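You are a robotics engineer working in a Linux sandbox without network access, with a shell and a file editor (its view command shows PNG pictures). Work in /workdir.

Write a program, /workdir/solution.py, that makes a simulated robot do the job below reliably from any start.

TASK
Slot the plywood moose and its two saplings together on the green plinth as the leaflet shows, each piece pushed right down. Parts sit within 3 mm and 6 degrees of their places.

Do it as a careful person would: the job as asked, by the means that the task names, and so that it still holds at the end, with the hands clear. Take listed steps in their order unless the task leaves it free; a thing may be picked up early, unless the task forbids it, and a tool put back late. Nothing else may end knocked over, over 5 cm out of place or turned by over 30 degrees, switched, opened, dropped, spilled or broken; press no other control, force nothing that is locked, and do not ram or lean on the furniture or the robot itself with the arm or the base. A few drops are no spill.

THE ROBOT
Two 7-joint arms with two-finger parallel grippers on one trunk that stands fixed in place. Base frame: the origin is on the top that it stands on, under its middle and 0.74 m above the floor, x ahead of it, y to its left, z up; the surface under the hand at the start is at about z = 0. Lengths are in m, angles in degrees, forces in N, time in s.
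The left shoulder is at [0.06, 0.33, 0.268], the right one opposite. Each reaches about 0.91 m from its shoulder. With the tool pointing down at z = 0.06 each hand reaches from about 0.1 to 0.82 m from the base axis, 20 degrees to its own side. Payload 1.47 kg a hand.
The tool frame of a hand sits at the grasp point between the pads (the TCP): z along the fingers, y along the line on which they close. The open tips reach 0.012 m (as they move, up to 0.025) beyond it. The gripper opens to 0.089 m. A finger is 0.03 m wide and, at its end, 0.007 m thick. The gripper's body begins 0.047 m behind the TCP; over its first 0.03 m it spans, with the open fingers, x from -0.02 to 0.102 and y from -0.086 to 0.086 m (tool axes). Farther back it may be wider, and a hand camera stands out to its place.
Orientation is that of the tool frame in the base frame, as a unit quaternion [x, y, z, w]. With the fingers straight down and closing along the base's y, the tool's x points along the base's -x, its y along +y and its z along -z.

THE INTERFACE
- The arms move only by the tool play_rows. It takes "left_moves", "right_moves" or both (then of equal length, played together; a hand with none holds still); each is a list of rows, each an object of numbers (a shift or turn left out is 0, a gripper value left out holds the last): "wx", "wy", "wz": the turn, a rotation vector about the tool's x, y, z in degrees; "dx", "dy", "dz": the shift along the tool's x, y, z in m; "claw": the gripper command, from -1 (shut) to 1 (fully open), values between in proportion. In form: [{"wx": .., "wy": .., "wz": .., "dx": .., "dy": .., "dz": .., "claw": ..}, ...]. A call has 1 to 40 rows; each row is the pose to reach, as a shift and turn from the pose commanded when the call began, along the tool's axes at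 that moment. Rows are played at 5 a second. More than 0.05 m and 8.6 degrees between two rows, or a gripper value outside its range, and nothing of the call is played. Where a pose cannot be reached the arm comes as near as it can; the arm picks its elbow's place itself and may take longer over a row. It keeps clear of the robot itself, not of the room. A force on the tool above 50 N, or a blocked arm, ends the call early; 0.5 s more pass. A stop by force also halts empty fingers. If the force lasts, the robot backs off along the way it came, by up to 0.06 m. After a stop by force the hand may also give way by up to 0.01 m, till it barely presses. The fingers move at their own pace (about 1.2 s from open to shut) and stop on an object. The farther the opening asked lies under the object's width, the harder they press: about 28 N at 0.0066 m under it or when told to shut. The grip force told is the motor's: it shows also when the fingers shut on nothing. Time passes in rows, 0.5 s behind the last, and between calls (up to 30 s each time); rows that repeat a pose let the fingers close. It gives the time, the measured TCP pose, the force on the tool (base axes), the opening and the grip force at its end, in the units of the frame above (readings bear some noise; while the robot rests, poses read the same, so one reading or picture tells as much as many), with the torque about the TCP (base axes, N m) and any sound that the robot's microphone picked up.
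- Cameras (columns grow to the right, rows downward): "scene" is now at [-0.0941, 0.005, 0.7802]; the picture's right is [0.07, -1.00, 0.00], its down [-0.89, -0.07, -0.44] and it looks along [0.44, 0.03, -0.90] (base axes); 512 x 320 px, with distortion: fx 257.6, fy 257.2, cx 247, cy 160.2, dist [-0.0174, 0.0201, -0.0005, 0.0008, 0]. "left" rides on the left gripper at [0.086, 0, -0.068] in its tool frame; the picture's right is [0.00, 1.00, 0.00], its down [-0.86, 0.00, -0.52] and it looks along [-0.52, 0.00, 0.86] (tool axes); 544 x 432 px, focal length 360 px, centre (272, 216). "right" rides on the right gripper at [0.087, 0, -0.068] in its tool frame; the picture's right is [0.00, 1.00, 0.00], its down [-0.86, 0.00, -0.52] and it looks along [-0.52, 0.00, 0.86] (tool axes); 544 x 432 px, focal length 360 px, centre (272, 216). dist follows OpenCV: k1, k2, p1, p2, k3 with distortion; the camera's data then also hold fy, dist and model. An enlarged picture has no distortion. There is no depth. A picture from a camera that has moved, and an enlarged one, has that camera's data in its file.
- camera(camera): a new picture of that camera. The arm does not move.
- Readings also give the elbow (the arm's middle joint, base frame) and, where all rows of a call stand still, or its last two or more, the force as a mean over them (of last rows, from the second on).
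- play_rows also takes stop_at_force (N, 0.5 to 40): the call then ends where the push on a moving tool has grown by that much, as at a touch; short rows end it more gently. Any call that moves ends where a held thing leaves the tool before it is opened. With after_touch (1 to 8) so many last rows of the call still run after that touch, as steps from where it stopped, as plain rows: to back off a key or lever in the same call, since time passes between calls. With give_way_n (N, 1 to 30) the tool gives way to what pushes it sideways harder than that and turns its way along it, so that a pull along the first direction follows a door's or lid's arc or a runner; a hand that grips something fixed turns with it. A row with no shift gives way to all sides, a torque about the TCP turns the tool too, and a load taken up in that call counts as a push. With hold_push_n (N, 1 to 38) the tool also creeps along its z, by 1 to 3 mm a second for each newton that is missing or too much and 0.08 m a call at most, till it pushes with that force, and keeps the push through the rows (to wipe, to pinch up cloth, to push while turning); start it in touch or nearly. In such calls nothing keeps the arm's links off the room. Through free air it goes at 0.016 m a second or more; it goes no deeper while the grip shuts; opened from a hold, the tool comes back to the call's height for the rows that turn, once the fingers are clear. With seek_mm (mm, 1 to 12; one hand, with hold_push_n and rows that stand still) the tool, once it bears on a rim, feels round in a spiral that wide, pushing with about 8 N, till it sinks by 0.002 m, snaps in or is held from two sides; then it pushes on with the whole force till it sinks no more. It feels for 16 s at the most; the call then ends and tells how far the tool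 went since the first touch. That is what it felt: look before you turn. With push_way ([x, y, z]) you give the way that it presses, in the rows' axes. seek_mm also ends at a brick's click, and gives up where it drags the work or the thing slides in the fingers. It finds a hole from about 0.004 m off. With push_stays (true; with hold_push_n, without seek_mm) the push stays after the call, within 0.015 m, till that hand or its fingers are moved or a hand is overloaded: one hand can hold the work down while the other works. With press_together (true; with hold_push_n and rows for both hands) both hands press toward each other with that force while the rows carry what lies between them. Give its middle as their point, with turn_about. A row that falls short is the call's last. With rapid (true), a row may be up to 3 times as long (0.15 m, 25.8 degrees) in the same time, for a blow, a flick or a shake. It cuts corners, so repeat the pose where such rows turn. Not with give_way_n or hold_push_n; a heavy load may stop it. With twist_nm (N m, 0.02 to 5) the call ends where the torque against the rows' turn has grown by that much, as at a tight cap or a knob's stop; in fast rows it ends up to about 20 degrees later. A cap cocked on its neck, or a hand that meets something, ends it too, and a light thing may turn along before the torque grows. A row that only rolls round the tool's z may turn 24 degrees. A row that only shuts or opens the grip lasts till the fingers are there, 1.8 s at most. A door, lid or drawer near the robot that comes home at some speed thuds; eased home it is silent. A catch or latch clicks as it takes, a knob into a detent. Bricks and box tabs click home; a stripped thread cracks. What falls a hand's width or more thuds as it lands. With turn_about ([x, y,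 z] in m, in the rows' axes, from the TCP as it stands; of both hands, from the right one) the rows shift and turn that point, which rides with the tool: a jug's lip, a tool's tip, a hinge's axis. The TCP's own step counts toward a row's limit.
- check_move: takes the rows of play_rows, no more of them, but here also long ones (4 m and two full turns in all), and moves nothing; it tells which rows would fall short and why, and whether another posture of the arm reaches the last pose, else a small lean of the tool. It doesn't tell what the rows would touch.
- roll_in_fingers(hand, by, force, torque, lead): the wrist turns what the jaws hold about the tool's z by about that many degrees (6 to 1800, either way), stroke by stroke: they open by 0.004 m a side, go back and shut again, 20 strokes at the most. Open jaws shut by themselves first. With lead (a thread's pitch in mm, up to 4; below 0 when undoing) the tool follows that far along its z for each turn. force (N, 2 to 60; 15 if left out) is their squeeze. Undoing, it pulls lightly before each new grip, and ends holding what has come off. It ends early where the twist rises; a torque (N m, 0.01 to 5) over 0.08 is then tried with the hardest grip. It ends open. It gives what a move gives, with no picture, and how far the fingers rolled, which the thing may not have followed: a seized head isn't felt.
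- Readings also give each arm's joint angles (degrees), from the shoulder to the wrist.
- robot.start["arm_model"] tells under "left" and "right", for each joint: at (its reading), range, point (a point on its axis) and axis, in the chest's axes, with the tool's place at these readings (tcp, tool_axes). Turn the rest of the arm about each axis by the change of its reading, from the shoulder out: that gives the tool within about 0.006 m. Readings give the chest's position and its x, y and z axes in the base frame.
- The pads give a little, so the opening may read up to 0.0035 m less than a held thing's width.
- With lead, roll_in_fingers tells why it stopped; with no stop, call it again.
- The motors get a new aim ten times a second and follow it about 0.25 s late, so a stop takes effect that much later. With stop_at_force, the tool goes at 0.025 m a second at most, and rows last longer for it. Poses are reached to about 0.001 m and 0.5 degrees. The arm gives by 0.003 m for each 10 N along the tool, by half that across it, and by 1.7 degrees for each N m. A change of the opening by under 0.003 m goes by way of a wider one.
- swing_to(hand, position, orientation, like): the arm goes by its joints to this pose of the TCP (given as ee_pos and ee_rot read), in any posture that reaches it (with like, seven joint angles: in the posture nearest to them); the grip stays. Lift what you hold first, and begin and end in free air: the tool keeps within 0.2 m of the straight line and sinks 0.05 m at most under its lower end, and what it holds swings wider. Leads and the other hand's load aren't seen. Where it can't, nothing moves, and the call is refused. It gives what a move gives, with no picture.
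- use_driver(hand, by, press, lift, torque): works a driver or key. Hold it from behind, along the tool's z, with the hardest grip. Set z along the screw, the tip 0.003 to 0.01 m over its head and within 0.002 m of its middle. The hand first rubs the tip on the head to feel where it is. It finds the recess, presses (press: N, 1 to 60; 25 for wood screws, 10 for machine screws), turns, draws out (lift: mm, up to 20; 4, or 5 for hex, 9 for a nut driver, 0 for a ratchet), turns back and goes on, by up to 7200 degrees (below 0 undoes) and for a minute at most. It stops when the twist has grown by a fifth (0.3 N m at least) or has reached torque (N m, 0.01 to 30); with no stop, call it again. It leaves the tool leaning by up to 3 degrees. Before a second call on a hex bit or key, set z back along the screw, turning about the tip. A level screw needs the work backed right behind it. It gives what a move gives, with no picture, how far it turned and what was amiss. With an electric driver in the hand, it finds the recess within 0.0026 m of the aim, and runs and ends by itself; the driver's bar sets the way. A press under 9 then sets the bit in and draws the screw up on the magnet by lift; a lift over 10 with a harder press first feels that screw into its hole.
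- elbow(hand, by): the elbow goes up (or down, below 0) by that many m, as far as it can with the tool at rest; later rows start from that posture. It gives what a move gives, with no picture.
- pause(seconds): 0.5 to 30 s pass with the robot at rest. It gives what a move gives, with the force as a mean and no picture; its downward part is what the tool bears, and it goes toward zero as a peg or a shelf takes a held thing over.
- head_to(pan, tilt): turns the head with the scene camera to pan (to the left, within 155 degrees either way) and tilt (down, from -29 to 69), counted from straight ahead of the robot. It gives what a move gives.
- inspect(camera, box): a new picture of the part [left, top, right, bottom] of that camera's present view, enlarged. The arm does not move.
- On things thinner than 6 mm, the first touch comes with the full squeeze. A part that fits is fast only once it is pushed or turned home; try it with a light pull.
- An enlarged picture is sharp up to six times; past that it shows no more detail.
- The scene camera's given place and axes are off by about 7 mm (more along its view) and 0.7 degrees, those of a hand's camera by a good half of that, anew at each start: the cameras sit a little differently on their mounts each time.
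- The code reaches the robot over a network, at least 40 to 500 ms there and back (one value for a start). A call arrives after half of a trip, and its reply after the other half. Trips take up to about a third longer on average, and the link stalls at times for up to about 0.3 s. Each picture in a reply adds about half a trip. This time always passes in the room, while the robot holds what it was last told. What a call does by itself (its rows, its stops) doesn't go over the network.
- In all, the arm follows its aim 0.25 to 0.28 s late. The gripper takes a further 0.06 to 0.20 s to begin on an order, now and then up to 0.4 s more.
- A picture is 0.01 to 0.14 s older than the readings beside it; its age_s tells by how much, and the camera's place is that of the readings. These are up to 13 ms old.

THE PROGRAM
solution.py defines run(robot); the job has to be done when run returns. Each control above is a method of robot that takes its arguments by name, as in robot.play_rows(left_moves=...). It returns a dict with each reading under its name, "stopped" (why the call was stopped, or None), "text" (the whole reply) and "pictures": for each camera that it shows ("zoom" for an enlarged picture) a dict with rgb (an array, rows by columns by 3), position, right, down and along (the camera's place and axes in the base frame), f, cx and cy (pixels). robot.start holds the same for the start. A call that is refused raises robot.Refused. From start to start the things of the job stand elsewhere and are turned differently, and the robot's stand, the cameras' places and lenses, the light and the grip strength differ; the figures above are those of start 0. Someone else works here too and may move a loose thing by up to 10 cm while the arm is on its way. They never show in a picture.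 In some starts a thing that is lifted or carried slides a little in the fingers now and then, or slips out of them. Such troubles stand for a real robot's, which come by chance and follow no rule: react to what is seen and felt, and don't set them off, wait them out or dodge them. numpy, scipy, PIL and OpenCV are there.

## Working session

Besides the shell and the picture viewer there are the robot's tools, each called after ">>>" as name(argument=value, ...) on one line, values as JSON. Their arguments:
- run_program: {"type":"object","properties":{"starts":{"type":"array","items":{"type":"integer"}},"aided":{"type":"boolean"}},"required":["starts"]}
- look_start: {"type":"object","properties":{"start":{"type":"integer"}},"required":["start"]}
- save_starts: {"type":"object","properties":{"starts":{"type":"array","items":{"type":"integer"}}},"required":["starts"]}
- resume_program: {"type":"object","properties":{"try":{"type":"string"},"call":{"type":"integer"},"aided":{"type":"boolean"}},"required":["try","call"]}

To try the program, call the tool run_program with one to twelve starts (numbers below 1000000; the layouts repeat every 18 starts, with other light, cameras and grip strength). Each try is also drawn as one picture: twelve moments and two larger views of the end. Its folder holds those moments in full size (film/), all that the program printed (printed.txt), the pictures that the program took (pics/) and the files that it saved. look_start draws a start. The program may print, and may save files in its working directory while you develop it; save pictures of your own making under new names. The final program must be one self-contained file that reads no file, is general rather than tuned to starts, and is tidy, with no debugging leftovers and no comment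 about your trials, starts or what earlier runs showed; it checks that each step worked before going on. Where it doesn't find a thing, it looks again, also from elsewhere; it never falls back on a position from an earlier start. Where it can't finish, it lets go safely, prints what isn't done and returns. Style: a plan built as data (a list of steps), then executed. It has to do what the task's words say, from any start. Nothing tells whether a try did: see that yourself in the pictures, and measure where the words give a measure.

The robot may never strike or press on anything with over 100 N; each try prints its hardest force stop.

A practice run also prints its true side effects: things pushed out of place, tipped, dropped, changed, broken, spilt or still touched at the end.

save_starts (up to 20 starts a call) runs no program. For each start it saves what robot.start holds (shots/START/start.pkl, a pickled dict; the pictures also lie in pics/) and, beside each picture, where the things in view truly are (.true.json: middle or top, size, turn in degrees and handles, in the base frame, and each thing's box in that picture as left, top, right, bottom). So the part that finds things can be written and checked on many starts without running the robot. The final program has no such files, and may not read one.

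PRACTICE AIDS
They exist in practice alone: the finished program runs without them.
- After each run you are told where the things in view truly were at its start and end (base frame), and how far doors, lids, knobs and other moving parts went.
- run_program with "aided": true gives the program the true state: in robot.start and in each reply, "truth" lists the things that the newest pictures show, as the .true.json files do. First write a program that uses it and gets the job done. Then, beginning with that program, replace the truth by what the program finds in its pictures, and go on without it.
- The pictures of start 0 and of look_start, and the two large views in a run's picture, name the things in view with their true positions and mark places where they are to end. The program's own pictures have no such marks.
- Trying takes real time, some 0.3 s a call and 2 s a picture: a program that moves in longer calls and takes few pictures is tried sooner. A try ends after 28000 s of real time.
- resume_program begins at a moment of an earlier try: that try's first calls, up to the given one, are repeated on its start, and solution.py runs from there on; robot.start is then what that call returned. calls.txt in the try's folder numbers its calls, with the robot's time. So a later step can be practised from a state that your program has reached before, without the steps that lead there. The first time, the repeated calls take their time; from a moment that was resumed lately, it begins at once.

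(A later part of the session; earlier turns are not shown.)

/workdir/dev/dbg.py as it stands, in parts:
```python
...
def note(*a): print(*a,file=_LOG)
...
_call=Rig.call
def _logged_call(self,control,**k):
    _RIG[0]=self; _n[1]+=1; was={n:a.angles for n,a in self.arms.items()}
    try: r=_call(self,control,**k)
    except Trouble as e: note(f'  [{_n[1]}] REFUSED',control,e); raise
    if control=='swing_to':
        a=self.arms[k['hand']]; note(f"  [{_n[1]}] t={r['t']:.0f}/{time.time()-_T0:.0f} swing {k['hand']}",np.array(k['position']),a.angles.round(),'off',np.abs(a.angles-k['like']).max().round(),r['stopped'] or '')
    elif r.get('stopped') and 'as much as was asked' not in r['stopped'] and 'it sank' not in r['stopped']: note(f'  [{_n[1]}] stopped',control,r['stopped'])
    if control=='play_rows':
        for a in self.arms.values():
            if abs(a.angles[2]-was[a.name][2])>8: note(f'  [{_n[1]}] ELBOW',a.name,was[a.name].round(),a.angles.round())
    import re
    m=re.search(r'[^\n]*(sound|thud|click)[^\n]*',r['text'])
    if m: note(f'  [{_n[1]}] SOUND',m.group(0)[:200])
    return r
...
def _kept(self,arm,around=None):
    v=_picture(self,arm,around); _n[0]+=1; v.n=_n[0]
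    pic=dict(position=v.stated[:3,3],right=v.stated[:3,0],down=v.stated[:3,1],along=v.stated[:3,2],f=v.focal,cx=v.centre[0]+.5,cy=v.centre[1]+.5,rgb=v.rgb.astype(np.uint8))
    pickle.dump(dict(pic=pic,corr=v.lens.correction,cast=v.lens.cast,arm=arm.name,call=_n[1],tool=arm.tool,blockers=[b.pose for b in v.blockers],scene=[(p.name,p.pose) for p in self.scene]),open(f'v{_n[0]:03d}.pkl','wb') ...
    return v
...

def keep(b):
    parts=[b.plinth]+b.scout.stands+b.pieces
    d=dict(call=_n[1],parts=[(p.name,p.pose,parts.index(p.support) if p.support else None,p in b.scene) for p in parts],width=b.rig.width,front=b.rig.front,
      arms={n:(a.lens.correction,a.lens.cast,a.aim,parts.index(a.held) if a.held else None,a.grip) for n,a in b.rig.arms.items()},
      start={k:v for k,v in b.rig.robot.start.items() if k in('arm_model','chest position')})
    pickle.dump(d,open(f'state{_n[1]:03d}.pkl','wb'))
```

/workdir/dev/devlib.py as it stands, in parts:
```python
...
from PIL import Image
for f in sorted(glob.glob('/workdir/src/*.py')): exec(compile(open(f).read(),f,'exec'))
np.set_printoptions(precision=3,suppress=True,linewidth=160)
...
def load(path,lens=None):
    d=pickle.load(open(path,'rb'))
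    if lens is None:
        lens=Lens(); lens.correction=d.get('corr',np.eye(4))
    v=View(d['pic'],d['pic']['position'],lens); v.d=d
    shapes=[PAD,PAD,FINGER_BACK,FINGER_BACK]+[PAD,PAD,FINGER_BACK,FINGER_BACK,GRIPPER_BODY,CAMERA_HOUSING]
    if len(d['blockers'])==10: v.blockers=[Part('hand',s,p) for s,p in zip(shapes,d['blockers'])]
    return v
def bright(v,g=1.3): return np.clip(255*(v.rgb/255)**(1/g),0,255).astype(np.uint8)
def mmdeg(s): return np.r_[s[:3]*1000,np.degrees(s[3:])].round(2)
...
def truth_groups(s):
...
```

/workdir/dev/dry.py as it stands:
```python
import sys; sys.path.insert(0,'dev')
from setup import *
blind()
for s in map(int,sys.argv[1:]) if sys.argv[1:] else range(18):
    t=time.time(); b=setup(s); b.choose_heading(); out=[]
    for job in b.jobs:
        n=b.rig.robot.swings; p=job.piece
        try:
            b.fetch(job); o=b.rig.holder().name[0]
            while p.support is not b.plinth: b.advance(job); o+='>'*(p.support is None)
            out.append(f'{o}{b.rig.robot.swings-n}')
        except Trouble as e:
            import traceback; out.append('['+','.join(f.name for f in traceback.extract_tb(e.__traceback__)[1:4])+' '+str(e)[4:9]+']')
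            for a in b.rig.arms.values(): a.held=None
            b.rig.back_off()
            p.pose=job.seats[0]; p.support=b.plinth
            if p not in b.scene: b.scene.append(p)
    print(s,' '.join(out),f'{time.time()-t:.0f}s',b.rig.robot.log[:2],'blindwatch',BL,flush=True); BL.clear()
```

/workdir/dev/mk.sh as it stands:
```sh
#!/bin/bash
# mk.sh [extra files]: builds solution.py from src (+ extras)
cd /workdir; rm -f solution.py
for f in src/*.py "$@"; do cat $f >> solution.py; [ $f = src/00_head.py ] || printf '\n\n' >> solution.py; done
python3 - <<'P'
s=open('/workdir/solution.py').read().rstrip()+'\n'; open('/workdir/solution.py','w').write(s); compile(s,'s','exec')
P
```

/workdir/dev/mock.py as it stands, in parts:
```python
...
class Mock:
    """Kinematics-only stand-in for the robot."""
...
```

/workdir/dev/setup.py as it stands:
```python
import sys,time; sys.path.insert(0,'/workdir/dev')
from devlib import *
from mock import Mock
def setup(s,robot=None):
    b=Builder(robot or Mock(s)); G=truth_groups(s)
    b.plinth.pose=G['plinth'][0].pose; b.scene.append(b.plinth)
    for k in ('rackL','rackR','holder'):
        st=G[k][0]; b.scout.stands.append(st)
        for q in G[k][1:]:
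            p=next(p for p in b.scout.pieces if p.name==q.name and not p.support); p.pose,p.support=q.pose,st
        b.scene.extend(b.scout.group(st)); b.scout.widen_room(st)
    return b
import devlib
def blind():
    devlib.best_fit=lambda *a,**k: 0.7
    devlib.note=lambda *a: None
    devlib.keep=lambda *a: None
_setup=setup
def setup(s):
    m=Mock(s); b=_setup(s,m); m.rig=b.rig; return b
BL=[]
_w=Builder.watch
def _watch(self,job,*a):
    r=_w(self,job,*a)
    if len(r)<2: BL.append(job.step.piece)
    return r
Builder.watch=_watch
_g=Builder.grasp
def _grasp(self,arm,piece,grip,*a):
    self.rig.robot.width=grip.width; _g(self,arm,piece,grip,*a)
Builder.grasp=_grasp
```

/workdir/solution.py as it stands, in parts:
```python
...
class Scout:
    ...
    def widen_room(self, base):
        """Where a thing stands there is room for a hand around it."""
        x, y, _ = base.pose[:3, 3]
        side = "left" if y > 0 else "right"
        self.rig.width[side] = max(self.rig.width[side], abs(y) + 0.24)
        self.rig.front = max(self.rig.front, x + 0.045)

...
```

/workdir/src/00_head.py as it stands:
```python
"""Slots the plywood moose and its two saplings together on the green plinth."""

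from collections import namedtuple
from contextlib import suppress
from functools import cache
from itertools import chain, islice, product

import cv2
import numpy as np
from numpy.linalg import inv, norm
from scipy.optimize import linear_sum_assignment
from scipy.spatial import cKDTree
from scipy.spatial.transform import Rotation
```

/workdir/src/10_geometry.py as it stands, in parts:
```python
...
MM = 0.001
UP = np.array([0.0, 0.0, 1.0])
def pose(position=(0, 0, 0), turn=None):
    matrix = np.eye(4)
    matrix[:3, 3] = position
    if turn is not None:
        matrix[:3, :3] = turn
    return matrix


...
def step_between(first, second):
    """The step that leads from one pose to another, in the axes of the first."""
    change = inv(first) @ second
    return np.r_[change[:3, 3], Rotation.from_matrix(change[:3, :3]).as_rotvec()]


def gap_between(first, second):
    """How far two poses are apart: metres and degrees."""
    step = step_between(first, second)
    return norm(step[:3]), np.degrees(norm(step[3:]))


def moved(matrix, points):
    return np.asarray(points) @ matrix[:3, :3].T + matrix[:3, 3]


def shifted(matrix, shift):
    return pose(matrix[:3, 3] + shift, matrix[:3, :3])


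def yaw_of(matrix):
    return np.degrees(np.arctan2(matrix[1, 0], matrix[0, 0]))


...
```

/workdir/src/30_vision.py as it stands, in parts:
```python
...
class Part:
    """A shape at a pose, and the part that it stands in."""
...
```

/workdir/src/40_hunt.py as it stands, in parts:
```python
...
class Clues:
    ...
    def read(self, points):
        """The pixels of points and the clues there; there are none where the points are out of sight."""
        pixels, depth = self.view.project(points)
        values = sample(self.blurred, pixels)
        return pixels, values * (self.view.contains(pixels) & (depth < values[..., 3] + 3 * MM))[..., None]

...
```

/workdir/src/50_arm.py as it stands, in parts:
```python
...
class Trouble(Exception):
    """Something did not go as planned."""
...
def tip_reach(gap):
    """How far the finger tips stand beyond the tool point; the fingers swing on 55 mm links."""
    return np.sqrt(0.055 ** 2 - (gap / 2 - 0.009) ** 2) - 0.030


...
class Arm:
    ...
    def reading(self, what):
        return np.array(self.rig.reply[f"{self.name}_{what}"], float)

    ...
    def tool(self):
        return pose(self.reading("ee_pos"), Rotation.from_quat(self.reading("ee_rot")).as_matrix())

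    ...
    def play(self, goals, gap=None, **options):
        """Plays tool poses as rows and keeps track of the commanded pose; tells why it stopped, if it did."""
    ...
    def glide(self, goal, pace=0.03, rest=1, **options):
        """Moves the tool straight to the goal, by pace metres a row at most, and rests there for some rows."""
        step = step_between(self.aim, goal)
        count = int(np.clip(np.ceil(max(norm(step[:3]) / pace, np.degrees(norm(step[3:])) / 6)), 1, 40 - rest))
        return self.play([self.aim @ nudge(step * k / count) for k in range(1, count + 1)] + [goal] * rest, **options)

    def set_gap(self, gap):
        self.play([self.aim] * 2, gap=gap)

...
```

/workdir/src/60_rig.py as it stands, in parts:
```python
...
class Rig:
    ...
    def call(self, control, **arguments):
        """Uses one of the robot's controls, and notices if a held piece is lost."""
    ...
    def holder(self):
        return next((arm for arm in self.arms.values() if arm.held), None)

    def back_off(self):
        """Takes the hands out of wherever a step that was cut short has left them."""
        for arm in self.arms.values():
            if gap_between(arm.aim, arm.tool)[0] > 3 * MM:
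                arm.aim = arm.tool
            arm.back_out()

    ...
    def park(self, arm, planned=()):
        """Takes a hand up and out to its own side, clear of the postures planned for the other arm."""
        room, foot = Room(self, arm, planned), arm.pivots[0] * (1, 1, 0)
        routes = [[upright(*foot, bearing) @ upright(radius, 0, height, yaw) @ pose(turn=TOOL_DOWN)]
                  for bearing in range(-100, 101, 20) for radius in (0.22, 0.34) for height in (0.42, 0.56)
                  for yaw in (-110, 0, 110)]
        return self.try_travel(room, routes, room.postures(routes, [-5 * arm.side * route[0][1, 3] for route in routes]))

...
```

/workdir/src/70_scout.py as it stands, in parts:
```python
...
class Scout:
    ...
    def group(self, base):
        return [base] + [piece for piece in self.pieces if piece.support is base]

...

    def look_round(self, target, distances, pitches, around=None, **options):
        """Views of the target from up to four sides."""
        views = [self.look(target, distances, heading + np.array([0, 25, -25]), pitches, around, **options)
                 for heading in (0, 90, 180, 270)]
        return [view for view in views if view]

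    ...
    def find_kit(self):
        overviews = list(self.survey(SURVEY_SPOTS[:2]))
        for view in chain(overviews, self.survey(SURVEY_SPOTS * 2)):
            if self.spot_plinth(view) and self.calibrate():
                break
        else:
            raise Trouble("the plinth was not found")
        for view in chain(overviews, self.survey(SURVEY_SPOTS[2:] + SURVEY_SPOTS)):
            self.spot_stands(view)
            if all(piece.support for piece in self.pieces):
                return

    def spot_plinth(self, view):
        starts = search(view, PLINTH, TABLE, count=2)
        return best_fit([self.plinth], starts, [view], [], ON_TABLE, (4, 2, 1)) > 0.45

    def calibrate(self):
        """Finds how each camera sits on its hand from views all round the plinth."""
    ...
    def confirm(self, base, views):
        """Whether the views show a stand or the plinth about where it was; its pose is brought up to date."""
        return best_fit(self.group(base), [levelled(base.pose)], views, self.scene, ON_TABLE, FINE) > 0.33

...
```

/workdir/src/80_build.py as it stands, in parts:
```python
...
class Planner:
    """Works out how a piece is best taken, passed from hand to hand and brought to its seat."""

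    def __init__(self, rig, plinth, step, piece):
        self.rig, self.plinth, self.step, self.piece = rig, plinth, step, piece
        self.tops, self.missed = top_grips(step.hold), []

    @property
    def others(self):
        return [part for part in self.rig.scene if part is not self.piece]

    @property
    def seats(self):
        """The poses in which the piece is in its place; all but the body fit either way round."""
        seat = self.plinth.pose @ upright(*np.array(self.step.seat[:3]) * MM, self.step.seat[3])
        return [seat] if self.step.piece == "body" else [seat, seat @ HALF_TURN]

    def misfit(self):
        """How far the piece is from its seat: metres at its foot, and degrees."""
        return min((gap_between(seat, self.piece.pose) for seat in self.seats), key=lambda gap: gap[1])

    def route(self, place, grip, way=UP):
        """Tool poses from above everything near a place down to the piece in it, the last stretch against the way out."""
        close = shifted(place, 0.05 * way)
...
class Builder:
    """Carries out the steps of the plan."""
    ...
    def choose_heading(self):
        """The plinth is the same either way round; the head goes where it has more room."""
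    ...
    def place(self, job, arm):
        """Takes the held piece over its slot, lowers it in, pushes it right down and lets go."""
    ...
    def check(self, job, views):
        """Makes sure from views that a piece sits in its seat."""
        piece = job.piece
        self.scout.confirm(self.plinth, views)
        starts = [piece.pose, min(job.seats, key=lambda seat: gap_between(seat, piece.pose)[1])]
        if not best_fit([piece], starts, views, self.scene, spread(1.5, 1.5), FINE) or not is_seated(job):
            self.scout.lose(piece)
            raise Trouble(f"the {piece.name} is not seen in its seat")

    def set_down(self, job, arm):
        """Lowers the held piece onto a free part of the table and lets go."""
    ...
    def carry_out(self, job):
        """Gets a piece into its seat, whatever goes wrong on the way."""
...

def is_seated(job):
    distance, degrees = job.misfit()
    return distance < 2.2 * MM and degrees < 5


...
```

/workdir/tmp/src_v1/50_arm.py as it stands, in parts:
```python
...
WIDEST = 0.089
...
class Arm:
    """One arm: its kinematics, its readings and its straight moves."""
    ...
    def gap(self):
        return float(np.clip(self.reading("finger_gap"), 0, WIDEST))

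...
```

```bash
cd /workdir; export OMP_NUM_THREADS=1 OPENBLAS_NUM_THREADS=1; (python3 dev/dry.py 1 3 4 5 6 7 8 9 > tmp/d1.txt 2>&1 &  python3 dev/dry.py 10 11 12 13 14 15 16 17 > tmp/d2.txt 2>&1; wait); cat tmp/d1.txt tmp/d2.txt
```

```text
1 r5 r4 l4 l3 l4 l3 l3 l4 r4 r3 r4 15s [] blindwatch []
3 r4 r5 l4 l4 l4 l4 l4 l4 r4 r3 r3 17s [] blindwatch []
4 r3 r5 l4 l4 r4 r4 r4 r4 r4 r3 r3 17s [] blindwatch []
5 l4 r5 l4 l3 l4 l4 r4 r4 r3 r3 r4 18s [] blindwatch []
6 r3 r3 l4 l3 l4 l3 l4 l5 l4 l4 l5 18s [] blindwatch []
7 l4 l4 l5 l3 l4 l4 l5 l4 l4 l4 l4 18s [] blindwatch []
8 r4 r3 l4 l3 l4 l5 l4 l4 r4 r3 r4 18s [] blindwatch []
9 r5 r4 r4 r4 r4 r4 r4 r4 r3 r3 r4 17s [] blindwatch []
10 r4 r3 l4 l3 l4 l6 l5 l4 r5 r3 r4 19s [] blindwatch []
11 l7 l5 l4 l3 l4 l4 l4 l4 l4 l4 l4 20s [] blindwatch []
12 r4 r3 l4 l3 l4 l4 l4 l4 r4 r3 r4 18s [] blindwatch []
13 r4 r5 l4 l3 l4 r5 r4 r4 r3 r3 r4 19s [] blindwatch []
14 r5 r4 l4 l3 l4 l4 l4 l4 r4 r3 r3 17s [] blindwatch []
15 r3 r4 l4 l3 l4 l5 l4 l4 r4 r3 r4 17s [] blindwatch []
16 r4 r3 l4 l3 r4 l4 l5 l4 r5 r5 r3 17s [] blindwatch []
17 r3 r3 l4 l3 l4 l3 l4 l3 r5 r5 r3 17s [] blindwatch []
```

```bash
cd /workdir; python3 - <<'P'
s=open('/workdir/src/80_build.py').read()
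i=s.index('def is_seated(job)')
s=s[:i].rstrip()+'''

    def prepare(self):
        """Finds the kit and settles which way the moose will face."""
        for _ in range(3):
            try:
                self.rig.back_off()
                self.scout.find_kit()
                return self.choose_heading()
            except Trouble as trouble:
                print(trouble)
        raise Trouble("the kit was not found")

    def review(self):
        """Looks at the finished moose from all round, and sees to any piece that has left its seat."""
        around = np.vstack([part.corners for part in self.scout.group(self.plinth)])
        views = self.scout.look_round(around.mean(axis=0), (0.34, 0.42), (30, 45, 60), around, yaw_of(self.plinth.pose) + 45)
        if not self.scout.confirm(self.plinth, views):
            return
        for job in self.jobs:
            with suppress(Trouble):
                self.check(job, views)
        for job in self.jobs:
            self.carry_out(job)

    def withdraw(self):
        """Puts down whatever is still held and takes both hands away."""
        for job in self.jobs:
            with suppress(Trouble):
                self.rig.back_off()
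                if self.rig.holder() and self.rig.holder().held is job.piece:
                    self.set_down(job, self.rig.holder())
        for arm in self.rig.arms.values():
            with suppress(Trouble):
                self.rig.park(arm)


def run(robot):
    builder = Builder(robot)
    try:
        builder.prepare()
        for job in builder.jobs:
            builder.carry_out(job)
        builder.review()
    except Trouble as trouble:
        print(f"Stopped: {trouble}.")
    builder.withdraw()
    undone = [job.step.piece for job in builder.jobs if job.piece.support is not builder.plinth]
    print(f"Not in place: {', '.join(undone)}." if undone else "All pieces are in place.")
'''
s=s.replace('''    def misfit(self):
        """How far the piece is from its seat: metres at its foot, and degrees."""
        return min((gap_between(seat, self.piece.pose) for seat in self.seats), key=lambda gap: gap[1])
''','''    @property
    def nearest_seat(self):
        return min(self.seats, key=lambda seat: gap_between(seat, self.piece.pose)[1])

    @property
    def is_seated(self):
        distance, degrees = gap_between(self.nearest_seat, self.piece.pose)
        return distance < 2.2 * MM and degrees < 5
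''')
s=s.replace('is_seated(job)','job.is_seated').replace("starts = [piece.pose, min(job.seats, key=lambda seat: gap_between(seat, piece.pose)[1])]","starts = [piece.pose, job.nearest_seat]")
open('/workdir/src/80_build.py','w').write(s)
def sub(f,old,new):
    s=open('/workdir/src/'+f).read(); assert s.count(old)==1,(f,old,s.count(old)); open('/workdir/src/'+f,'w').write(s.replace(old,new))
sub('70_scout.py','def look_round(self, target, distances, pitches, around=None, **options):','def look_round(self, target, distances, pitches, around=None, first=0, **options):')
sub('70_scout.py','for heading in (0, 90, 180, 270)]\n        return [view','for heading in first + np.arange(0, 360, 90)]\n        return [view')
sub('70_scout.py','            if self.spot_plinth(view) and self.calibrate():','            if self.plinth in self.scene or self.spot_plinth(view) and self.calibrate():')
s=open('/workdir/dev/dbg.py').read()
s=s[:s.index('def keep(b)')]
s=s.replace("    try: r=_call(self,control,**k)\n    except Trouble as e: note(f'  [{_n[1]}] REFUSED',control,e); raise","    try: r=_call(self,control,**k)\n    except Trouble as e: note(f'  [{_n[1]}] RAISED',control,e); raise")
s=s.replace("blockers=[b.pose for b in v.blockers]","blockers=[b.pose for b in v.blockers[-10:]],links=[b.pose for b in v.blockers[:-10]]")
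s+='''
_B=[None]
def keep(b):
    parts=[b.plinth]+b.scout.stands+b.scout.pieces
    d=dict(call=_n[1],parts=[(p.name,p.pose,parts.index(p.support) if p.support else None,p in b.scene) for p in parts],width=b.rig.width,front=b.rig.front,
      arms={n:(a.lens.correction,a.lens.cast,a.aim,parts.index(a.held) if a.held else None,tuple(a.grip) if a.grip else None) for n,a in b.rig.arms.items()},
      reply={k:v for k,v in b.rig.reply.items() if k not in('pictures','truth')},
      start={k:v for k,v in b.rig.robot.start.items() if k in('arm_model','chest position')})
    pickle.dump(d,open(f'state{_n[1]:03d}.pkl','wb'))
def _wrap(cls,name,before=None,after=None):
    f=getattr(cls,name)
    def g(self,*a,**k):
        if before: before(self,*a,**k)
        r=f(self,*a,**k)
        if after: after(self,r,*a,**k)
        return r
    setattr(cls,name,g)
def _off(job): return mmdeg(step_between(job.nearest_seat,job.piece.pose))
def _gdesc(g): return f'w{g.width*1000:.0f} c{g.cost:.1f} top={g.on_top} tips={(inv(g.pose)@pose((0,0,tip_reach(g.width))))[:3,3]*1000} z={g.pose[2,:3].round(2)}'
def _stage(n): return lambda b,job,*a,**k:(note(f'{n} {job.step.piece} [{_n[1]}] t={b.rig.reply["t"]:.0f}'),keep(b))
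for _m in ('fetch','place','hand_over','set_down'): _wrap(Builder,_m,_stage(_m.upper()))
_wrap(Builder,'review',lambda b:(note('REVIEW'),keep(b)))
_wrap(Scout,'find_loose',lambda s,p:(note('FIND',p.name,_n[1]),keep(_B[0])),lambda s,r,p:note('  found',moved(p.pose,(p.shape.low+p.shape.high)[[0,0,1]]*(0.5,0,0.5)),'normal',p.pose[:3,1],[(t.get('name'),t.get('middle')) for t in _TR[0] if p.name[:3] in str(t.get('name'))]))
_wrap(Scout,'relocate',lambda s:note('RELOCATE',s.strayed.name))
_wrap(Builder,'__init__',None,lambda b,r,*a:_B.__setitem__(0,b))
_wrap(Builder,'measure',None,lambda b,r,job,arm,grip,eyes:note('  measured',len(eyes),'slide',mmdeg(step_between(grip.pose,arm.grip.pose)),'seat',_off(job),'F',arm.reading('contact_force')))
_wrap(Builder,'grasp',lambda b,arm,p,g,tool,gap:note('  grasp',arm.name,_gdesc(g),'toolz',tool[:3,2].round(2),'open',round(gap*1000)),lambda b,r,arm,p,g,tool,gap:note('  gap',arm.gap*1000,mmdeg(step_between(tool,arm.tool)),arm.reading('contact_force')))
_chk=Builder.check
def _check(self,job,views):
    try: _chk(self,job,views)
    finally: note('  CHECK',job.step.piece,_off(job))
Builder.check=_check
_pl=Arm.play
def _play(self,goals,gap=None,**o):
    r=_pl(self,goals,gap,**o)
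    if o and self.held and _B[0]:
        job=next(j for j in _B[0].jobs if j.piece is self.held)
        if gap_between(job.nearest_seat,job.piece.pose)[0]<0.08: note('    ',list(o)[:2],(r or '')[:25],_off(job),self.reading('contact_force'))
    return r
Arm.play=_play
_TR=[[]]
_wrap(Rig,'call',None,lambda s,r,*a,**k:r.get('truth') and _TR.__setitem__(0,r['truth']))
_print=print
def print(*a): _print(*a); note('PRINT',_n[1],*a)
'''
open('/workdir/dev/dbg.py','w').write(s)
s=open('/workdir/dev/devlib.py').read()
s=s.replace("    return v\ndef bright","    v.blockers+=[Part('arm',LINK_BLOCK,p) for p in d.get('links',[])]\n    return v\ndef bright")
open('/workdir/dev/devlib.py','w').write(s)
P
cat > dev/drop.py <<'P'
# ---- practice only: lets pieces fall, to exercise the recovery
_dice=np.random.default_rng(int(abs(time.time()*1000))%100000); _dropped={}
DROP_SHARE=float('0.5')
def _maybe_drop(b,job,arm,where):
    plan=_dropped.setdefault(job,_dice.choice(['none','lift','mid','seat'],p=[1-DROP_SHARE]+[DROP_SHARE/3]*3))
    if plan==where:
        _dropped[job]='done'; note('TESTDROP',job.step.piece,where,job.piece.pose[:3,3])
        if where=='mid':
            d=(job.seats[0][:3,3]-arm.tool[:3,3])*(1,1,0); d*=min(_dice.uniform(.2,.8),0.1/norm(d))
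            arm.glide(shifted(arm.aim,d+0.05*UP))
        arm.play([shifted(arm.aim,k*np.r_[_dice.normal(size=2)*0.0,0]) for k in range(2)],gap=min(arm.gap+0.012,WIDEST))
        arm.set_gap(0); b.rig.call('pause',seconds=1)
_pc=Builder.place
def _place(self,job,arm):
    _maybe_drop(self,job,arm,'lift'); _maybe_drop(self,job,arm,'mid'); _pc(self,job,arm)
Builder.place=_place
_wrap(Builder,'watch',lambda b,job,arm,*a:(_dropped.get(job)=='seat' and arm.glide(shifted(arm.aim,np.r_[_dice.normal(size=2)*0.015,0])),_maybe_drop(b,job,arm,'seat')))
P
python3 dev/dry.py 0; dev/mk.sh dev/dbg.py
```

```text
0 r4 r5 l4 l3 l4 l5 l3 l3 r4 r3 r3 15s [] blindwatch []
```

>>> run_program(starts=[1,2,4,5])

```text
start 1: the program crashed; ended at 2 s after 1 calls; force stops 0; side effects: none; picture: runs/016_start1/film.png
truly, at the start (base frame, m): oval plinth middle [0.267, 0.065, 0.011], turned 88.0 degrees; leg piece middle [0.197, 0.415, 0.064], turned -71.0 degrees; leg piece middle [0.234, 0.307, 0.064], turned -71.0 degrees; belly rib middle [0.208, 0.383, 0.046], turned -71.0 degrees; belly rib middle [0.244, 0.275, 0.046], turned -71.0 degrees; shoulder rib middle [0.22, 0.347, 0.055], turned -71.0 degrees; moose scarf middle [0.381, -0.147, 0.043], turned -83.0 degrees; antler piece middle [0.394, -0.26, 0.056], turned -83.0 degrees; moose muzzle middle [0.39, -0.222, 0.038], turned -83.0 degrees; fir sapling middle [0.377, -0.109, 0.044], turned -83.0 degrees; fir sapling middle [0.386, -0.185, 0.044], turned -83.0 degrees; moose body middle [0.402, 0.169, 0.055], turned -108.0 degrees; slotted holder middle [0.386, -0.185, 0.013], turned -83.0 degrees; leaflet middle [0.61, 0.031, 0.133], turned -88.0 degrees; narrow slotted holder middle [0.41,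 0.194, 0.013], turned -108.0 degrees; slotted holder middle [0.22, 0.347, 0.013], turned -71.0 degrees
truly, at the end (base frame, m): oval plinth middle [0.267, 0.065, 0.011], turned 88.0 degrees; leg piece middle [0.197, 0.415, 0.064], turned -71.0 degrees; leg piece middle [0.234, 0.307, 0.064], turned -71.0 degrees; belly rib middle [0.208, 0.383, 0.046], turned -71.0 degrees; belly rib middle [0.244, 0.275, 0.046], turned -71.0 degrees; shoulder rib middle [0.22, 0.347, 0.055], turned -71.0 degrees; moose scarf middle [0.381, -0.147, 0.043], turned -83.0 degrees; antler piece middle [0.394, -0.26, 0.056], turned -83.0 degrees; moose muzzle middle [0.39, -0.222, 0.038], turned -83.0 degrees; fir sapling middle [0.377, -0.109, 0.044], turned -83.0 degrees; fir sapling middle [0.386, -0.185, 0.044], turned -83.0 degrees; moose body middle [0.402, 0.169, 0.055], turned -108.0 degrees; narrow slotted holder middle [0.41, 0.194, 0.013], turned -108.0 degrees; slotted holder middle [0.22, 0.347, 0.013], turned -71.0 degrees; leaflet middle [0.61, 0.031, 0.133], turned -88.0 degrees
Traceback (most recent call last):
  File "solution.py", line 1749, in run
    builder.prepare()
    ~~~~~~~~~~~~~~~^^
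  File "solution.py", line 1716, in prepare
    self.scout.find_kit()
    ~~~~~~~~~~~~~~~~~~~^^
  File "solution.py", line 1095, in find_kit
    overviews = list(self.survey(SURVEY_SPOTS[:2]))
  File "solution.py", line 1090, in survey
    view = self.look((*spot, 0), (0.6, 0.5), ALL_ROUND, (90, 75, 60))
  File "solution.py", line 1077, in look
    self.rig.aim_camera(arm, target, distances, headings, pitches, **options)
    ~~~~~~~~~~~~~~~~~~~^^^^^^^^^^^^^^^^^^^^^^^^^^^^^^^^^^^^^^^^^^^^^^^^^^^^^^
  File "solution.py", line 999, in aim_camera
    self.travel(arm, routes, costs, looking=True, **options)
    ~~~~~~~~~~~^^^^^^^^^^^^^^^^^^^^^^^^^^^^^^^^^^^^^^^^^^^^^
  File "solution.py", line 980, in travel
    postures, posture = attempt(1.5 if may_clear else np.inf)
                        ~~~~~~~^^^^^^^^^^^^^^^^^^^^^^^^^^^^^^
  File "solution.py", line 977, in attempt
    return postures, self.try_travel(room, routes, postures)
                     ~~~~~~~~~~~~~~~^^^^^^^^^^^^^^^^^^^^^^^^
  File "solution.py", line 957, in try_travel
    self.swing(room.arm, posture.angles[0], routes[posture.route][0])
    ~~~~~~~~~~^^^^^^^^^^^^^^^^^^^^^^^^^^^^^^^^^^^^^^^^^^^^^^^^^^^^^^^
  File "solution.py", line 945, in swing
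    reply = self.call("swing_to", hand=arm.name, position=tool[:3, 3].tolist(), like=angles.tolist(),
  File "solution.py", line 1817, in g
    r=f(self,*a,**k)
  File "solution.py", line 1773, in _logged_call
    a=self.arms[k['hand']]; note(f"  [{_n[1]}] t={r['t']:.0f}/{time.time()-_T0:.0f} swing {k['hand']}",np.array(k['position']),a.angles.round(),'off',np.abs(a.angles-k['like']).max().round(),r['stopped'] or '')
                            ~~~~^^^^^^^^^^^^^^^^^^^^^^^^^^^^^^^^^^^^^^^^^^^^^^^^^^^^^^^^^^^^^^^^^^^^^^^^^^^^^^^^^^^^^^^^^^^^^^^^^^^^^^^^^^^^^^^^^^^^^^^^^^^^^^^^^^^^^^^^^^^^^^^^^^^^^^^^^^^^^^^^^^^^^^^^^^^^^^^^^^
  File "solution.py", line 1765, in note
    def note(*a): print(*a,file=_LOG)
                  ~~~~~^^^^^^^^^^^^^^
TypeError: print() got an unexpected keyword argument 'file'

start 2: the program crashed; ended at 3 s after 1 calls; force stops 0; side effects: none; picture: runs/016_start2/film.png
truly, at the start (base frame, m): oval plinth middle [0.178, 0.182, 0.011], turned -171.0 degrees; leg piece middle [0.277, 0.54, 0.064], turned -109.0 degrees; leg piece middle [0.241, 0.432, 0.064], turned -109.0 degrees; belly rib middle [0.267, 0.508, 0.046], turned -109.0 degrees; belly rib middle [0.23, 0.4, 0.046], turned -109.0 degrees; shoulder rib middle [0.254, 0.472, 0.055], turned -109.0 degrees; moose scarf middle [0.34, -0.08, 0.043], turned -108.0 degrees; antler piece middle [0.304, -0.188, 0.056], turned -108.0 degrees; moose muzzle middle [0.316, -0.152, 0.038], turned -108.0 degrees; fir sapling middle [0.351, -0.043, 0.044], turned -108.0 degrees; fir sapling middle [0.328, -0.116, 0.044], turned -108.0 degrees; moose body middle [0.388, 0.214, 0.055], turned -68.0 degrees; leaflet middle [0.584, 0.193, 0.133], turned -94.0 degrees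; slotted holder middle [0.328, -0.116, 0.013], turned -108.0 degrees; narrow slotted holder middle [0.378, 0.238, 0.013], turned -68.0 degrees; slotted holder middle [0.254, 0.472, 0.013], turned -109.0 degrees
truly, at the end (base frame, m): oval plinth middle [0.178, 0.182, 0.011], turned -171.0 degrees; leg piece middle [0.277, 0.54, 0.064], turned -109.0 degrees; leg piece middle [0.241, 0.432, 0.064], turned -109.0 degrees; belly rib middle [0.267, 0.508, 0.046], turned -109.0 degrees; belly rib middle [0.23, 0.4, 0.046], turned -109.0 degrees; shoulder rib middle [0.254, 0.472, 0.055], turned -109.0 degrees; moose scarf middle [0.34, -0.08, 0.043], turned -108.0 degrees; antler piece middle [0.304, -0.188, 0.056], turned -108.0 degrees; moose muzzle middle [0.316, -0.152, 0.038], turned -108.0 degrees; fir sapling middle [0.351, -0.043, 0.044], turned -108.0 degrees; fir sapling middle [0.328, -0.116, 0.044], turned -108.0 degrees; moose body middle [0.388, 0.214, 0.055], turned -68.0 degrees; slotted holder middle [0.254, 0.472, 0.013], turned -109.0 degrees
Traceback (most recent call last):
  File "solution.py", line 1749, in run
    builder.prepare()
    ~~~~~~~~~~~~~~~^^
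  File "solution.py", line 1716, in prepare
    self.scout.find_kit()
    ~~~~~~~~~~~~~~~~~~~^^
  File "solution.py", line 1095, in find_kit
    overviews = list(self.survey(SURVEY_SPOTS[:2]))
  File "solution.py", line 1090, in survey
    view = self.look((*spot, 0), (0.6, 0.5), ALL_ROUND, (90, 75, 60))
  File "solution.py", line 1077, in look
    self.rig.aim_camera(arm, target, distances, headings, pitches, **options)
    ~~~~~~~~~~~~~~~~~~~^^^^^^^^^^^^^^^^^^^^^^^^^^^^^^^^^^^^^^^^^^^^^^^^^^^^^^
  File "solution.py", line 999, in aim_camera
    self.travel(arm, routes, costs, looking=True, **options)
    ~~~~~~~~~~~^^^^^^^^^^^^^^^^^^^^^^^^^^^^^^^^^^^^^^^^^^^^^
  File "solution.py", line 980, in travel
    postures, posture = attempt(1.5 if may_clear else np.inf)
                        ~~~~~~~^^^^^^^^^^^^^^^^^^^^^^^^^^^^^^
  File "solution.py", line 977, in attempt
    return postures, self.try_travel(room, routes, postures)
                     ~~~~~~~~~~~~~~~^^^^^^^^^^^^^^^^^^^^^^^^
  File "solution.py", line 957, in try_travel
    self.swing(room.arm, posture.angles[0], routes[posture.route][0])
    ~~~~~~~~~~^^^^^^^^^^^^^^^^^^^^^^^^^^^^^^^^^^^^^^^^^^^^^^^^^^^^^^^
  File "solution.py", line 945, in swing
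    reply = self.call("swing_to", hand=arm.name, position=tool[:3, 3].tolist(), like=angles.tolist(),
  File "solution.py", line 1817, in g
    r=f(self,*a,**k)
  File "solution.py", line 1773, in _logged_call
    a=self.arms[k['hand']]; note(f"  [{_n[1]}] t={r['t']:.0f}/{time.time()-_T0:.0f} swing {k['hand']}",np.array(k['position']),a.angles.round(),'off',np.abs(a.angles-k['like']).max().round(),r['stopped'] or '')
                            ~~~~^^^^^^^^^^^^^^^^^^^^^^^^^^^^^^^^^^^^^^^^^^^^^^^^^^^^^^^^^^^^^^^^^^^^^^^^^^^^^^^^^^^^^^^^^^^^^^^^^^^^^^^^^^^^^^^^^^^^^^^^^^^^^^^^^^^^^^^^^^^^^^^^^^^^^^^^^^^^^^^^^^^^^^^^^^^^^^^^^^
  File "solution.py", line 1765, in note
    def note(*a): print(*a,file=_LOG)
                  ~~~~~^^^^^^^^^^^^^^
TypeError: print() got an unexpected keyword argument 'file'

start 4: the program crashed; ended at 4 s after 1 calls; force stops 0; side effects: none; picture: runs/016_start4/film.png
truly, at the start (base frame, m): oval plinth middle [0.147, -0.115, 0.011], turned 85.0 degrees; leg piece middle [0.289, 0.189, 0.064], turned -79.0 degrees; leg piece middle [0.31, 0.077, 0.064], turned -79.0 degrees; belly rib middle [0.295, 0.156, 0.046], turned -79.0 degrees; belly rib middle [0.317, 0.044, 0.046], turned -79.0 degrees; shoulder rib middle [0.302, 0.119, 0.055], turned -79.0 degrees; moose scarf middle [0.336, -0.352, 0.043], turned -102.0 degrees; antler piece middle [0.313, -0.464, 0.056], turned -102.0 degrees; moose muzzle middle [0.321, -0.427, 0.038], turned -102.0 degrees; fir sapling middle [0.344, -0.315, 0.044], turned -102.0 degrees; fir sapling middle [0.329, -0.39, 0.044], turned -102.0 degrees; moose body middle [0.342, -0.134, 0.055], turned -106.0 degrees; leaflet middle [0.541, -0.193, 0.133], turned -85.0 degrees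; slotted holder middle [0.329, -0.39, 0.013], turned -102.0 degrees; narrow slotted holder middle [0.349, -0.109, 0.013], turned -106.0 degrees; road deck middle [0.29, -0.615, 0.007], turned 2.0 degrees
truly, at the end (base frame, m): oval plinth middle [0.147, -0.115, 0.011], turned 85.0 degrees; leg piece middle [0.289, 0.189, 0.064], turned -79.0 degrees; leg piece middle [0.31, 0.077, 0.064], turned -79.0 degrees; belly rib middle [0.295, 0.156, 0.046], turned -79.0 degrees; belly rib middle [0.317, 0.044, 0.046], turned -79.0 degrees; shoulder rib middle [0.302, 0.119, 0.055], turned -79.0 degrees; moose scarf middle [0.336, -0.352, 0.043], turned -102.0 degrees; antler piece middle [0.313, -0.464, 0.056], turned -102.0 degrees; moose muzzle middle [0.321, -0.427, 0.038], turned -102.0 degrees; fir sapling middle [0.344, -0.315, 0.044], turned -102.0 degrees; fir sapling middle [0.329, -0.39, 0.044], turned -102.0 degrees; moose body middle [0.342, -0.134, 0.055], turned -106.0 degrees; leaflet middle [0.541, -0.193, 0.133], turned -85.0 degrees; narrow slotted holder middle [0.349, -0.109, 0.013], turned -106.0 degrees; slotted holder middle [0.302, 0.119, 0.013], turned -79.0 degrees
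Traceback (most recent call last):
  File "solution.py", line 1749, in run
    builder.prepare()
    ~~~~~~~~~~~~~~~^^
  File "solution.py", line 1716, in prepare
    self.scout.find_kit()
    ~~~~~~~~~~~~~~~~~~~^^
  File "solution.py", line 1095, in find_kit
    overviews = list(self.survey(SURVEY_SPOTS[:2]))
  File "solution.py", line 1090, in survey
    view = self.look((*spot, 0), (0.6, 0.5), ALL_ROUND, (90, 75, 60))
  File "solution.py", line 1077, in look
    self.rig.aim_camera(arm, target, distances, headings, pitches, **options)
    ~~~~~~~~~~~~~~~~~~~^^^^^^^^^^^^^^^^^^^^^^^^^^^^^^^^^^^^^^^^^^^^^^^^^^^^^^
  File "solution.py", line 999, in aim_camera
    self.travel(arm, routes, costs, looking=True, **options)
    ~~~~~~~~~~~^^^^^^^^^^^^^^^^^^^^^^^^^^^^^^^^^^^^^^^^^^^^^
  File "solution.py", line 980, in travel
    postures, posture = attempt(1.5 if may_clear else np.inf)
                        ~~~~~~~^^^^^^^^^^^^^^^^^^^^^^^^^^^^^^
  File "solution.py", line 977, in attempt
    return postures, self.try_travel(room, routes, postures)
                     ~~~~~~~~~~~~~~~^^^^^^^^^^^^^^^^^^^^^^^^
  File "solution.py", line 957, in try_travel
    self.swing(room.arm, posture.angles[0], routes[posture.route][0])
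    ~~~~~~~~~~^^^^^^^^^^^^^^^^^^^^^^^^^^^^^^^^^^^^^^^^^^^^^^^^^^^^^^^
  File "solution.py", line 945, in swing
    reply = self.call("swing_to", hand=arm.name, position=tool[:3, 3].tolist(), like=angles.tolist(),
  File "solution.py", line 1817, in g
    r=f(self,*a,**k)
  File "solution.py", line 1773, in _logged_call
    a=self.arms[k['hand']]; note(f"  [{_n[1]}] t={r['t']:.0f}/{time.time()-_T0:.0f} swing {k['hand']}",np.array(k['position']),a.angles.round(),'off',np.abs(a.angles-k['like']).max().round(),r['stopped'] or '')
                            ~~~~^^^^^^^^^^^^^^^^^^^^^^^^^^^^^^^^^^^^^^^^^^^^^^^^^^^^^^^^^^^^^^^^^^^^^^^^^^^^^^^^^^^^^^^^^^^^^^^^^^^^^^^^^^^^^^^^^^^^^^^^^^^^^^^^^^^^^^^^^^^^^^^^^^^^^^^^^^^^^^^^^^^^^^^^^^^^^^^^^^
  File "solution.py", line 1765, in note
    def note(*a): print(*a,file=_LOG)
                  ~~~~~^^^^^^^^^^^^^^
TypeError: print() got an unexpected keyword argument 'file'

start 5: the program crashed; ended at 3 s after 1 calls; force stops 0; side effects: none; picture: runs/016_start5/film.png
truly, at the start (base frame, m): oval plinth middle [0.27, -0.008, 0.011], turned -68.0 degrees; leg piece middle [0.26, 0.349, 0.064], turned -120.0 degrees; leg piece middle [0.203, 0.25, 0.064], turned -120.0 degrees; belly rib middle [0.243, 0.319, 0.046], turned -120.0 degrees; belly rib middle [0.186, 0.22, 0.046], turned -120.0 degrees; shoulder rib middle [0.224, 0.286, 0.055], turned -120.0 degrees; moose scarf middle [0.254, -0.287, 0.043], turned -65.0 degrees; antler piece middle [0.302, -0.39, 0.056], turned -65.0 degrees; moose muzzle middle [0.286, -0.356, 0.038], turned -65.0 degrees; fir sapling middle [0.238, -0.252, 0.044], turned -65.0 degrees; fir sapling middle [0.27, -0.321, 0.044], turned -65.0 degrees; moose body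 middle [0.418, -0.024, 0.055], turned -92.0 degrees; narrow slotted holder middle [0.419, 0.003, 0.013], turned -92.0 degrees; leaflet middle [0.585, -0.04, 0.133], turned -90.0 degrees; slotted holder middle [0.27, -0.321, 0.013], turned -65.0 degrees; road deck middle [0.34, -0.515, 0.007], turned 2.0 degrees
truly, at the end (base frame, m): oval plinth middle [0.27, -0.008, 0.011], turned -68.0 degrees; leg piece middle [0.26, 0.349, 0.064], turned -120.0 degrees; leg piece middle [0.203, 0.25, 0.064], turned -120.0 degrees; belly rib middle [0.243, 0.319, 0.046], turned -120.0 degrees; belly rib middle [0.186, 0.22, 0.046], turned -120.0 degrees; shoulder rib middle [0.224, 0.286, 0.055], turned -120.0 degrees; moose scarf middle [0.254, -0.287, 0.043], turned -65.0 degrees; antler piece middle [0.302, -0.39, 0.056], turned -65.0 degrees; moose muzzle middle [0.286, -0.356, 0.038], turned -65.0 degrees; fir sapling middle [0.238, -0.252, 0.044], turned -65.0 degrees; fir sapling middle [0.27, -0.321, 0.044], turned -65.0 degrees; moose body middle [0.418, -0.024, 0.055], turned -92.0 degrees; narrow slotted holder middle [0.419, 0.003, 0.013], turned -92.0 degrees; leaflet middle [0.585, -0.04, 0.133], turned -90.0 degrees; slotted holder middle [0.224, 0.286, 0.013], turned -120.0 degrees
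Traceback (most recent call last):
  File "solution.py", line 1749, in run
    builder.prepare()
    ~~~~~~~~~~~~~~~^^
  File "solution.py", line 1716, in prepare
    self.scout.find_kit()
    ~~~~~~~~~~~~~~~~~~~^^
  File "solution.py", line 1095, in find_kit
    overviews = list(self.survey(SURVEY_SPOTS[:2]))
  File "solution.py", line 1090, in survey
    view = self.look((*spot, 0), (0.6, 0.5), ALL_ROUND, (90, 75, 60))
  File "solution.py", line 1077, in look
    self.rig.aim_camera(arm, target, distances, headings, pitches, **options)
    ~~~~~~~~~~~~~~~~~~~^^^^^^^^^^^^^^^^^^^^^^^^^^^^^^^^^^^^^^^^^^^^^^^^^^^^^^
  File "solution.py", line 999, in aim_camera
    self.travel(arm, routes, costs, looking=True, **options)
    ~~~~~~~~~~~^^^^^^^^^^^^^^^^^^^^^^^^^^^^^^^^^^^^^^^^^^^^^
  File "solution.py", line 980, in travel
    postures, posture = attempt(1.5 if may_clear else np.inf)
                        ~~~~~~~^^^^^^^^^^^^^^^^^^^^^^^^^^^^^^
  File "solution.py", line 977, in attempt
    return postures, self.try_travel(room, routes, postures)
                     ~~~~~~~~~~~~~~~^^^^^^^^^^^^^^^^^^^^^^^^
  File "solution.py", line 957, in try_travel
    self.swing(room.arm, posture.angles[0], routes[posture.route][0])
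    ~~~~~~~~~~^^^^^^^^^^^^^^^^^^^^^^^^^^^^^^^^^^^^^^^^^^^^^^^^^^^^^^^
  File "solution.py", line 945, in swing
    reply = self.call("swing_to", hand=arm.name, position=tool[:3, 3].tolist(), like=angles.tolist(),
  File "solution.py", line 1817, in g
    r=f(self,*a,**k)
  File "solution.py", line 1773, in _logged_call
    a=self.arms[k['hand']]; note(f"  [{_n[1]}] t={r['t']:.0f}/{time.time()-_T0:.0f} swing {k['hand']}",np.array(k['position']),a.angles.round(),'off',np.abs(a.angles-k['like']).max().round(),r['stopped'] or '')
                            ~~~~^^^^^^^^^^^^^^^^^^^^^^^^^^^^^^^^^^^^^^^^^^^^^^^^^^^^^^^^^^^^^^^^^^^^^^^^^^^^^^^^^^^^^^^^^^^^^^^^^^^^^^^^^^^^^^^^^^^^^^^^^^^^^^^^^^^^^^^^^^^^^^^^^^^^^^^^^^^^^^^^^^^^^^^^^^^^^^^^^^
  File "solution.py", line 1765, in note
    def note(*a): print(*a,file=_LOG)
                  ~~~~~^^^^^^^^^^^^^^
TypeError: print() got an unexpected keyword argument 'file'
```

```bash
cd /workdir; python3 - <<'P'
s=open('dev/dbg.py').read()
s=s.replace("def note(*a): print(*a,file=_LOG)","_print=print\ndef note(*a): _print(*a,file=_LOG)").replace("_print=print\ndef print(","def print(")
s+='''
_run=run
def run(robot):
    try: _run(robot)
    except Exception as e:
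        import traceback; note(traceback.format_exc()); _print('CRASH',repr(e))
'''
open('dev/dbg.py','w').write(s)
P
cat > dev/smoke.py <<'P'
# runs the built solution.py on the mock, with the true layout and blind fits
import sys,os; sys.path.insert(0,'/workdir/dev')
from devlib import truth_groups
from mock import Mock
import numpy as np
os.makedirs('/workdir/tmp/smoke',exist_ok=True); os.chdir('/workdir/tmp/smoke')
G={}; exec(compile(open('/workdir/solution.py').read(),'solution.py','exec'),G)
s=int(sys.argv[1]) if sys.argv[1:] else 0; m=Mock(s)
def find_kit(sc):
    m.rig=sc.rig; T=truth_groups(s); sc.plinth.pose=T['plinth'][0].pose; sc.scene.append(sc.plinth)
    for k in ('rackL','rackR','holder'):
        st=G['Part'](T[k][0].name,G['RACK' if 'rack' in k else 'BODY_HOLDER'],T[k][0].pose); sc.stands.append(st)
        for q in T[k][1:]:
            p=next(p for p in sc.pieces if p.name==q.name and not p.support); p.pose,p.support=q.pose,st
        sc.scene.extend(sc.group(st)); sc.widen_room(st)
G['Scout'].find_kit=find_kit; G['best_fit']=lambda *a,**k:0.7
g=G['Builder'].grasp
def grasp(self,arm,piece,grip,*a): m.width=grip.width; g(self,arm,piece,grip,*a)
G['Builder'].grasp=grasp
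m.state['t']=0
G['run'](m); print(m.calls,'calls',m.log)
P
dev/mk.sh dev/dbg.py; python3 dev/smoke.py; tail -3 tmp/smoke/log.txt; rm -f tmp/smoke/*.pkl
```

```text
All pieces are in place.
327 calls []
  [326] t=0/15 swing left [0.267 0.405 0.42 ] [-20. -45.   0. 122.  -0. 103. -70.] off 0.0 
  [327] t=0/15 swing right [ 0.4  -0.33  0.42] [-29. -26.  20. 108.   9.  96.  61.] off 0.0 
PRINT 327 All pieces are in place.
```

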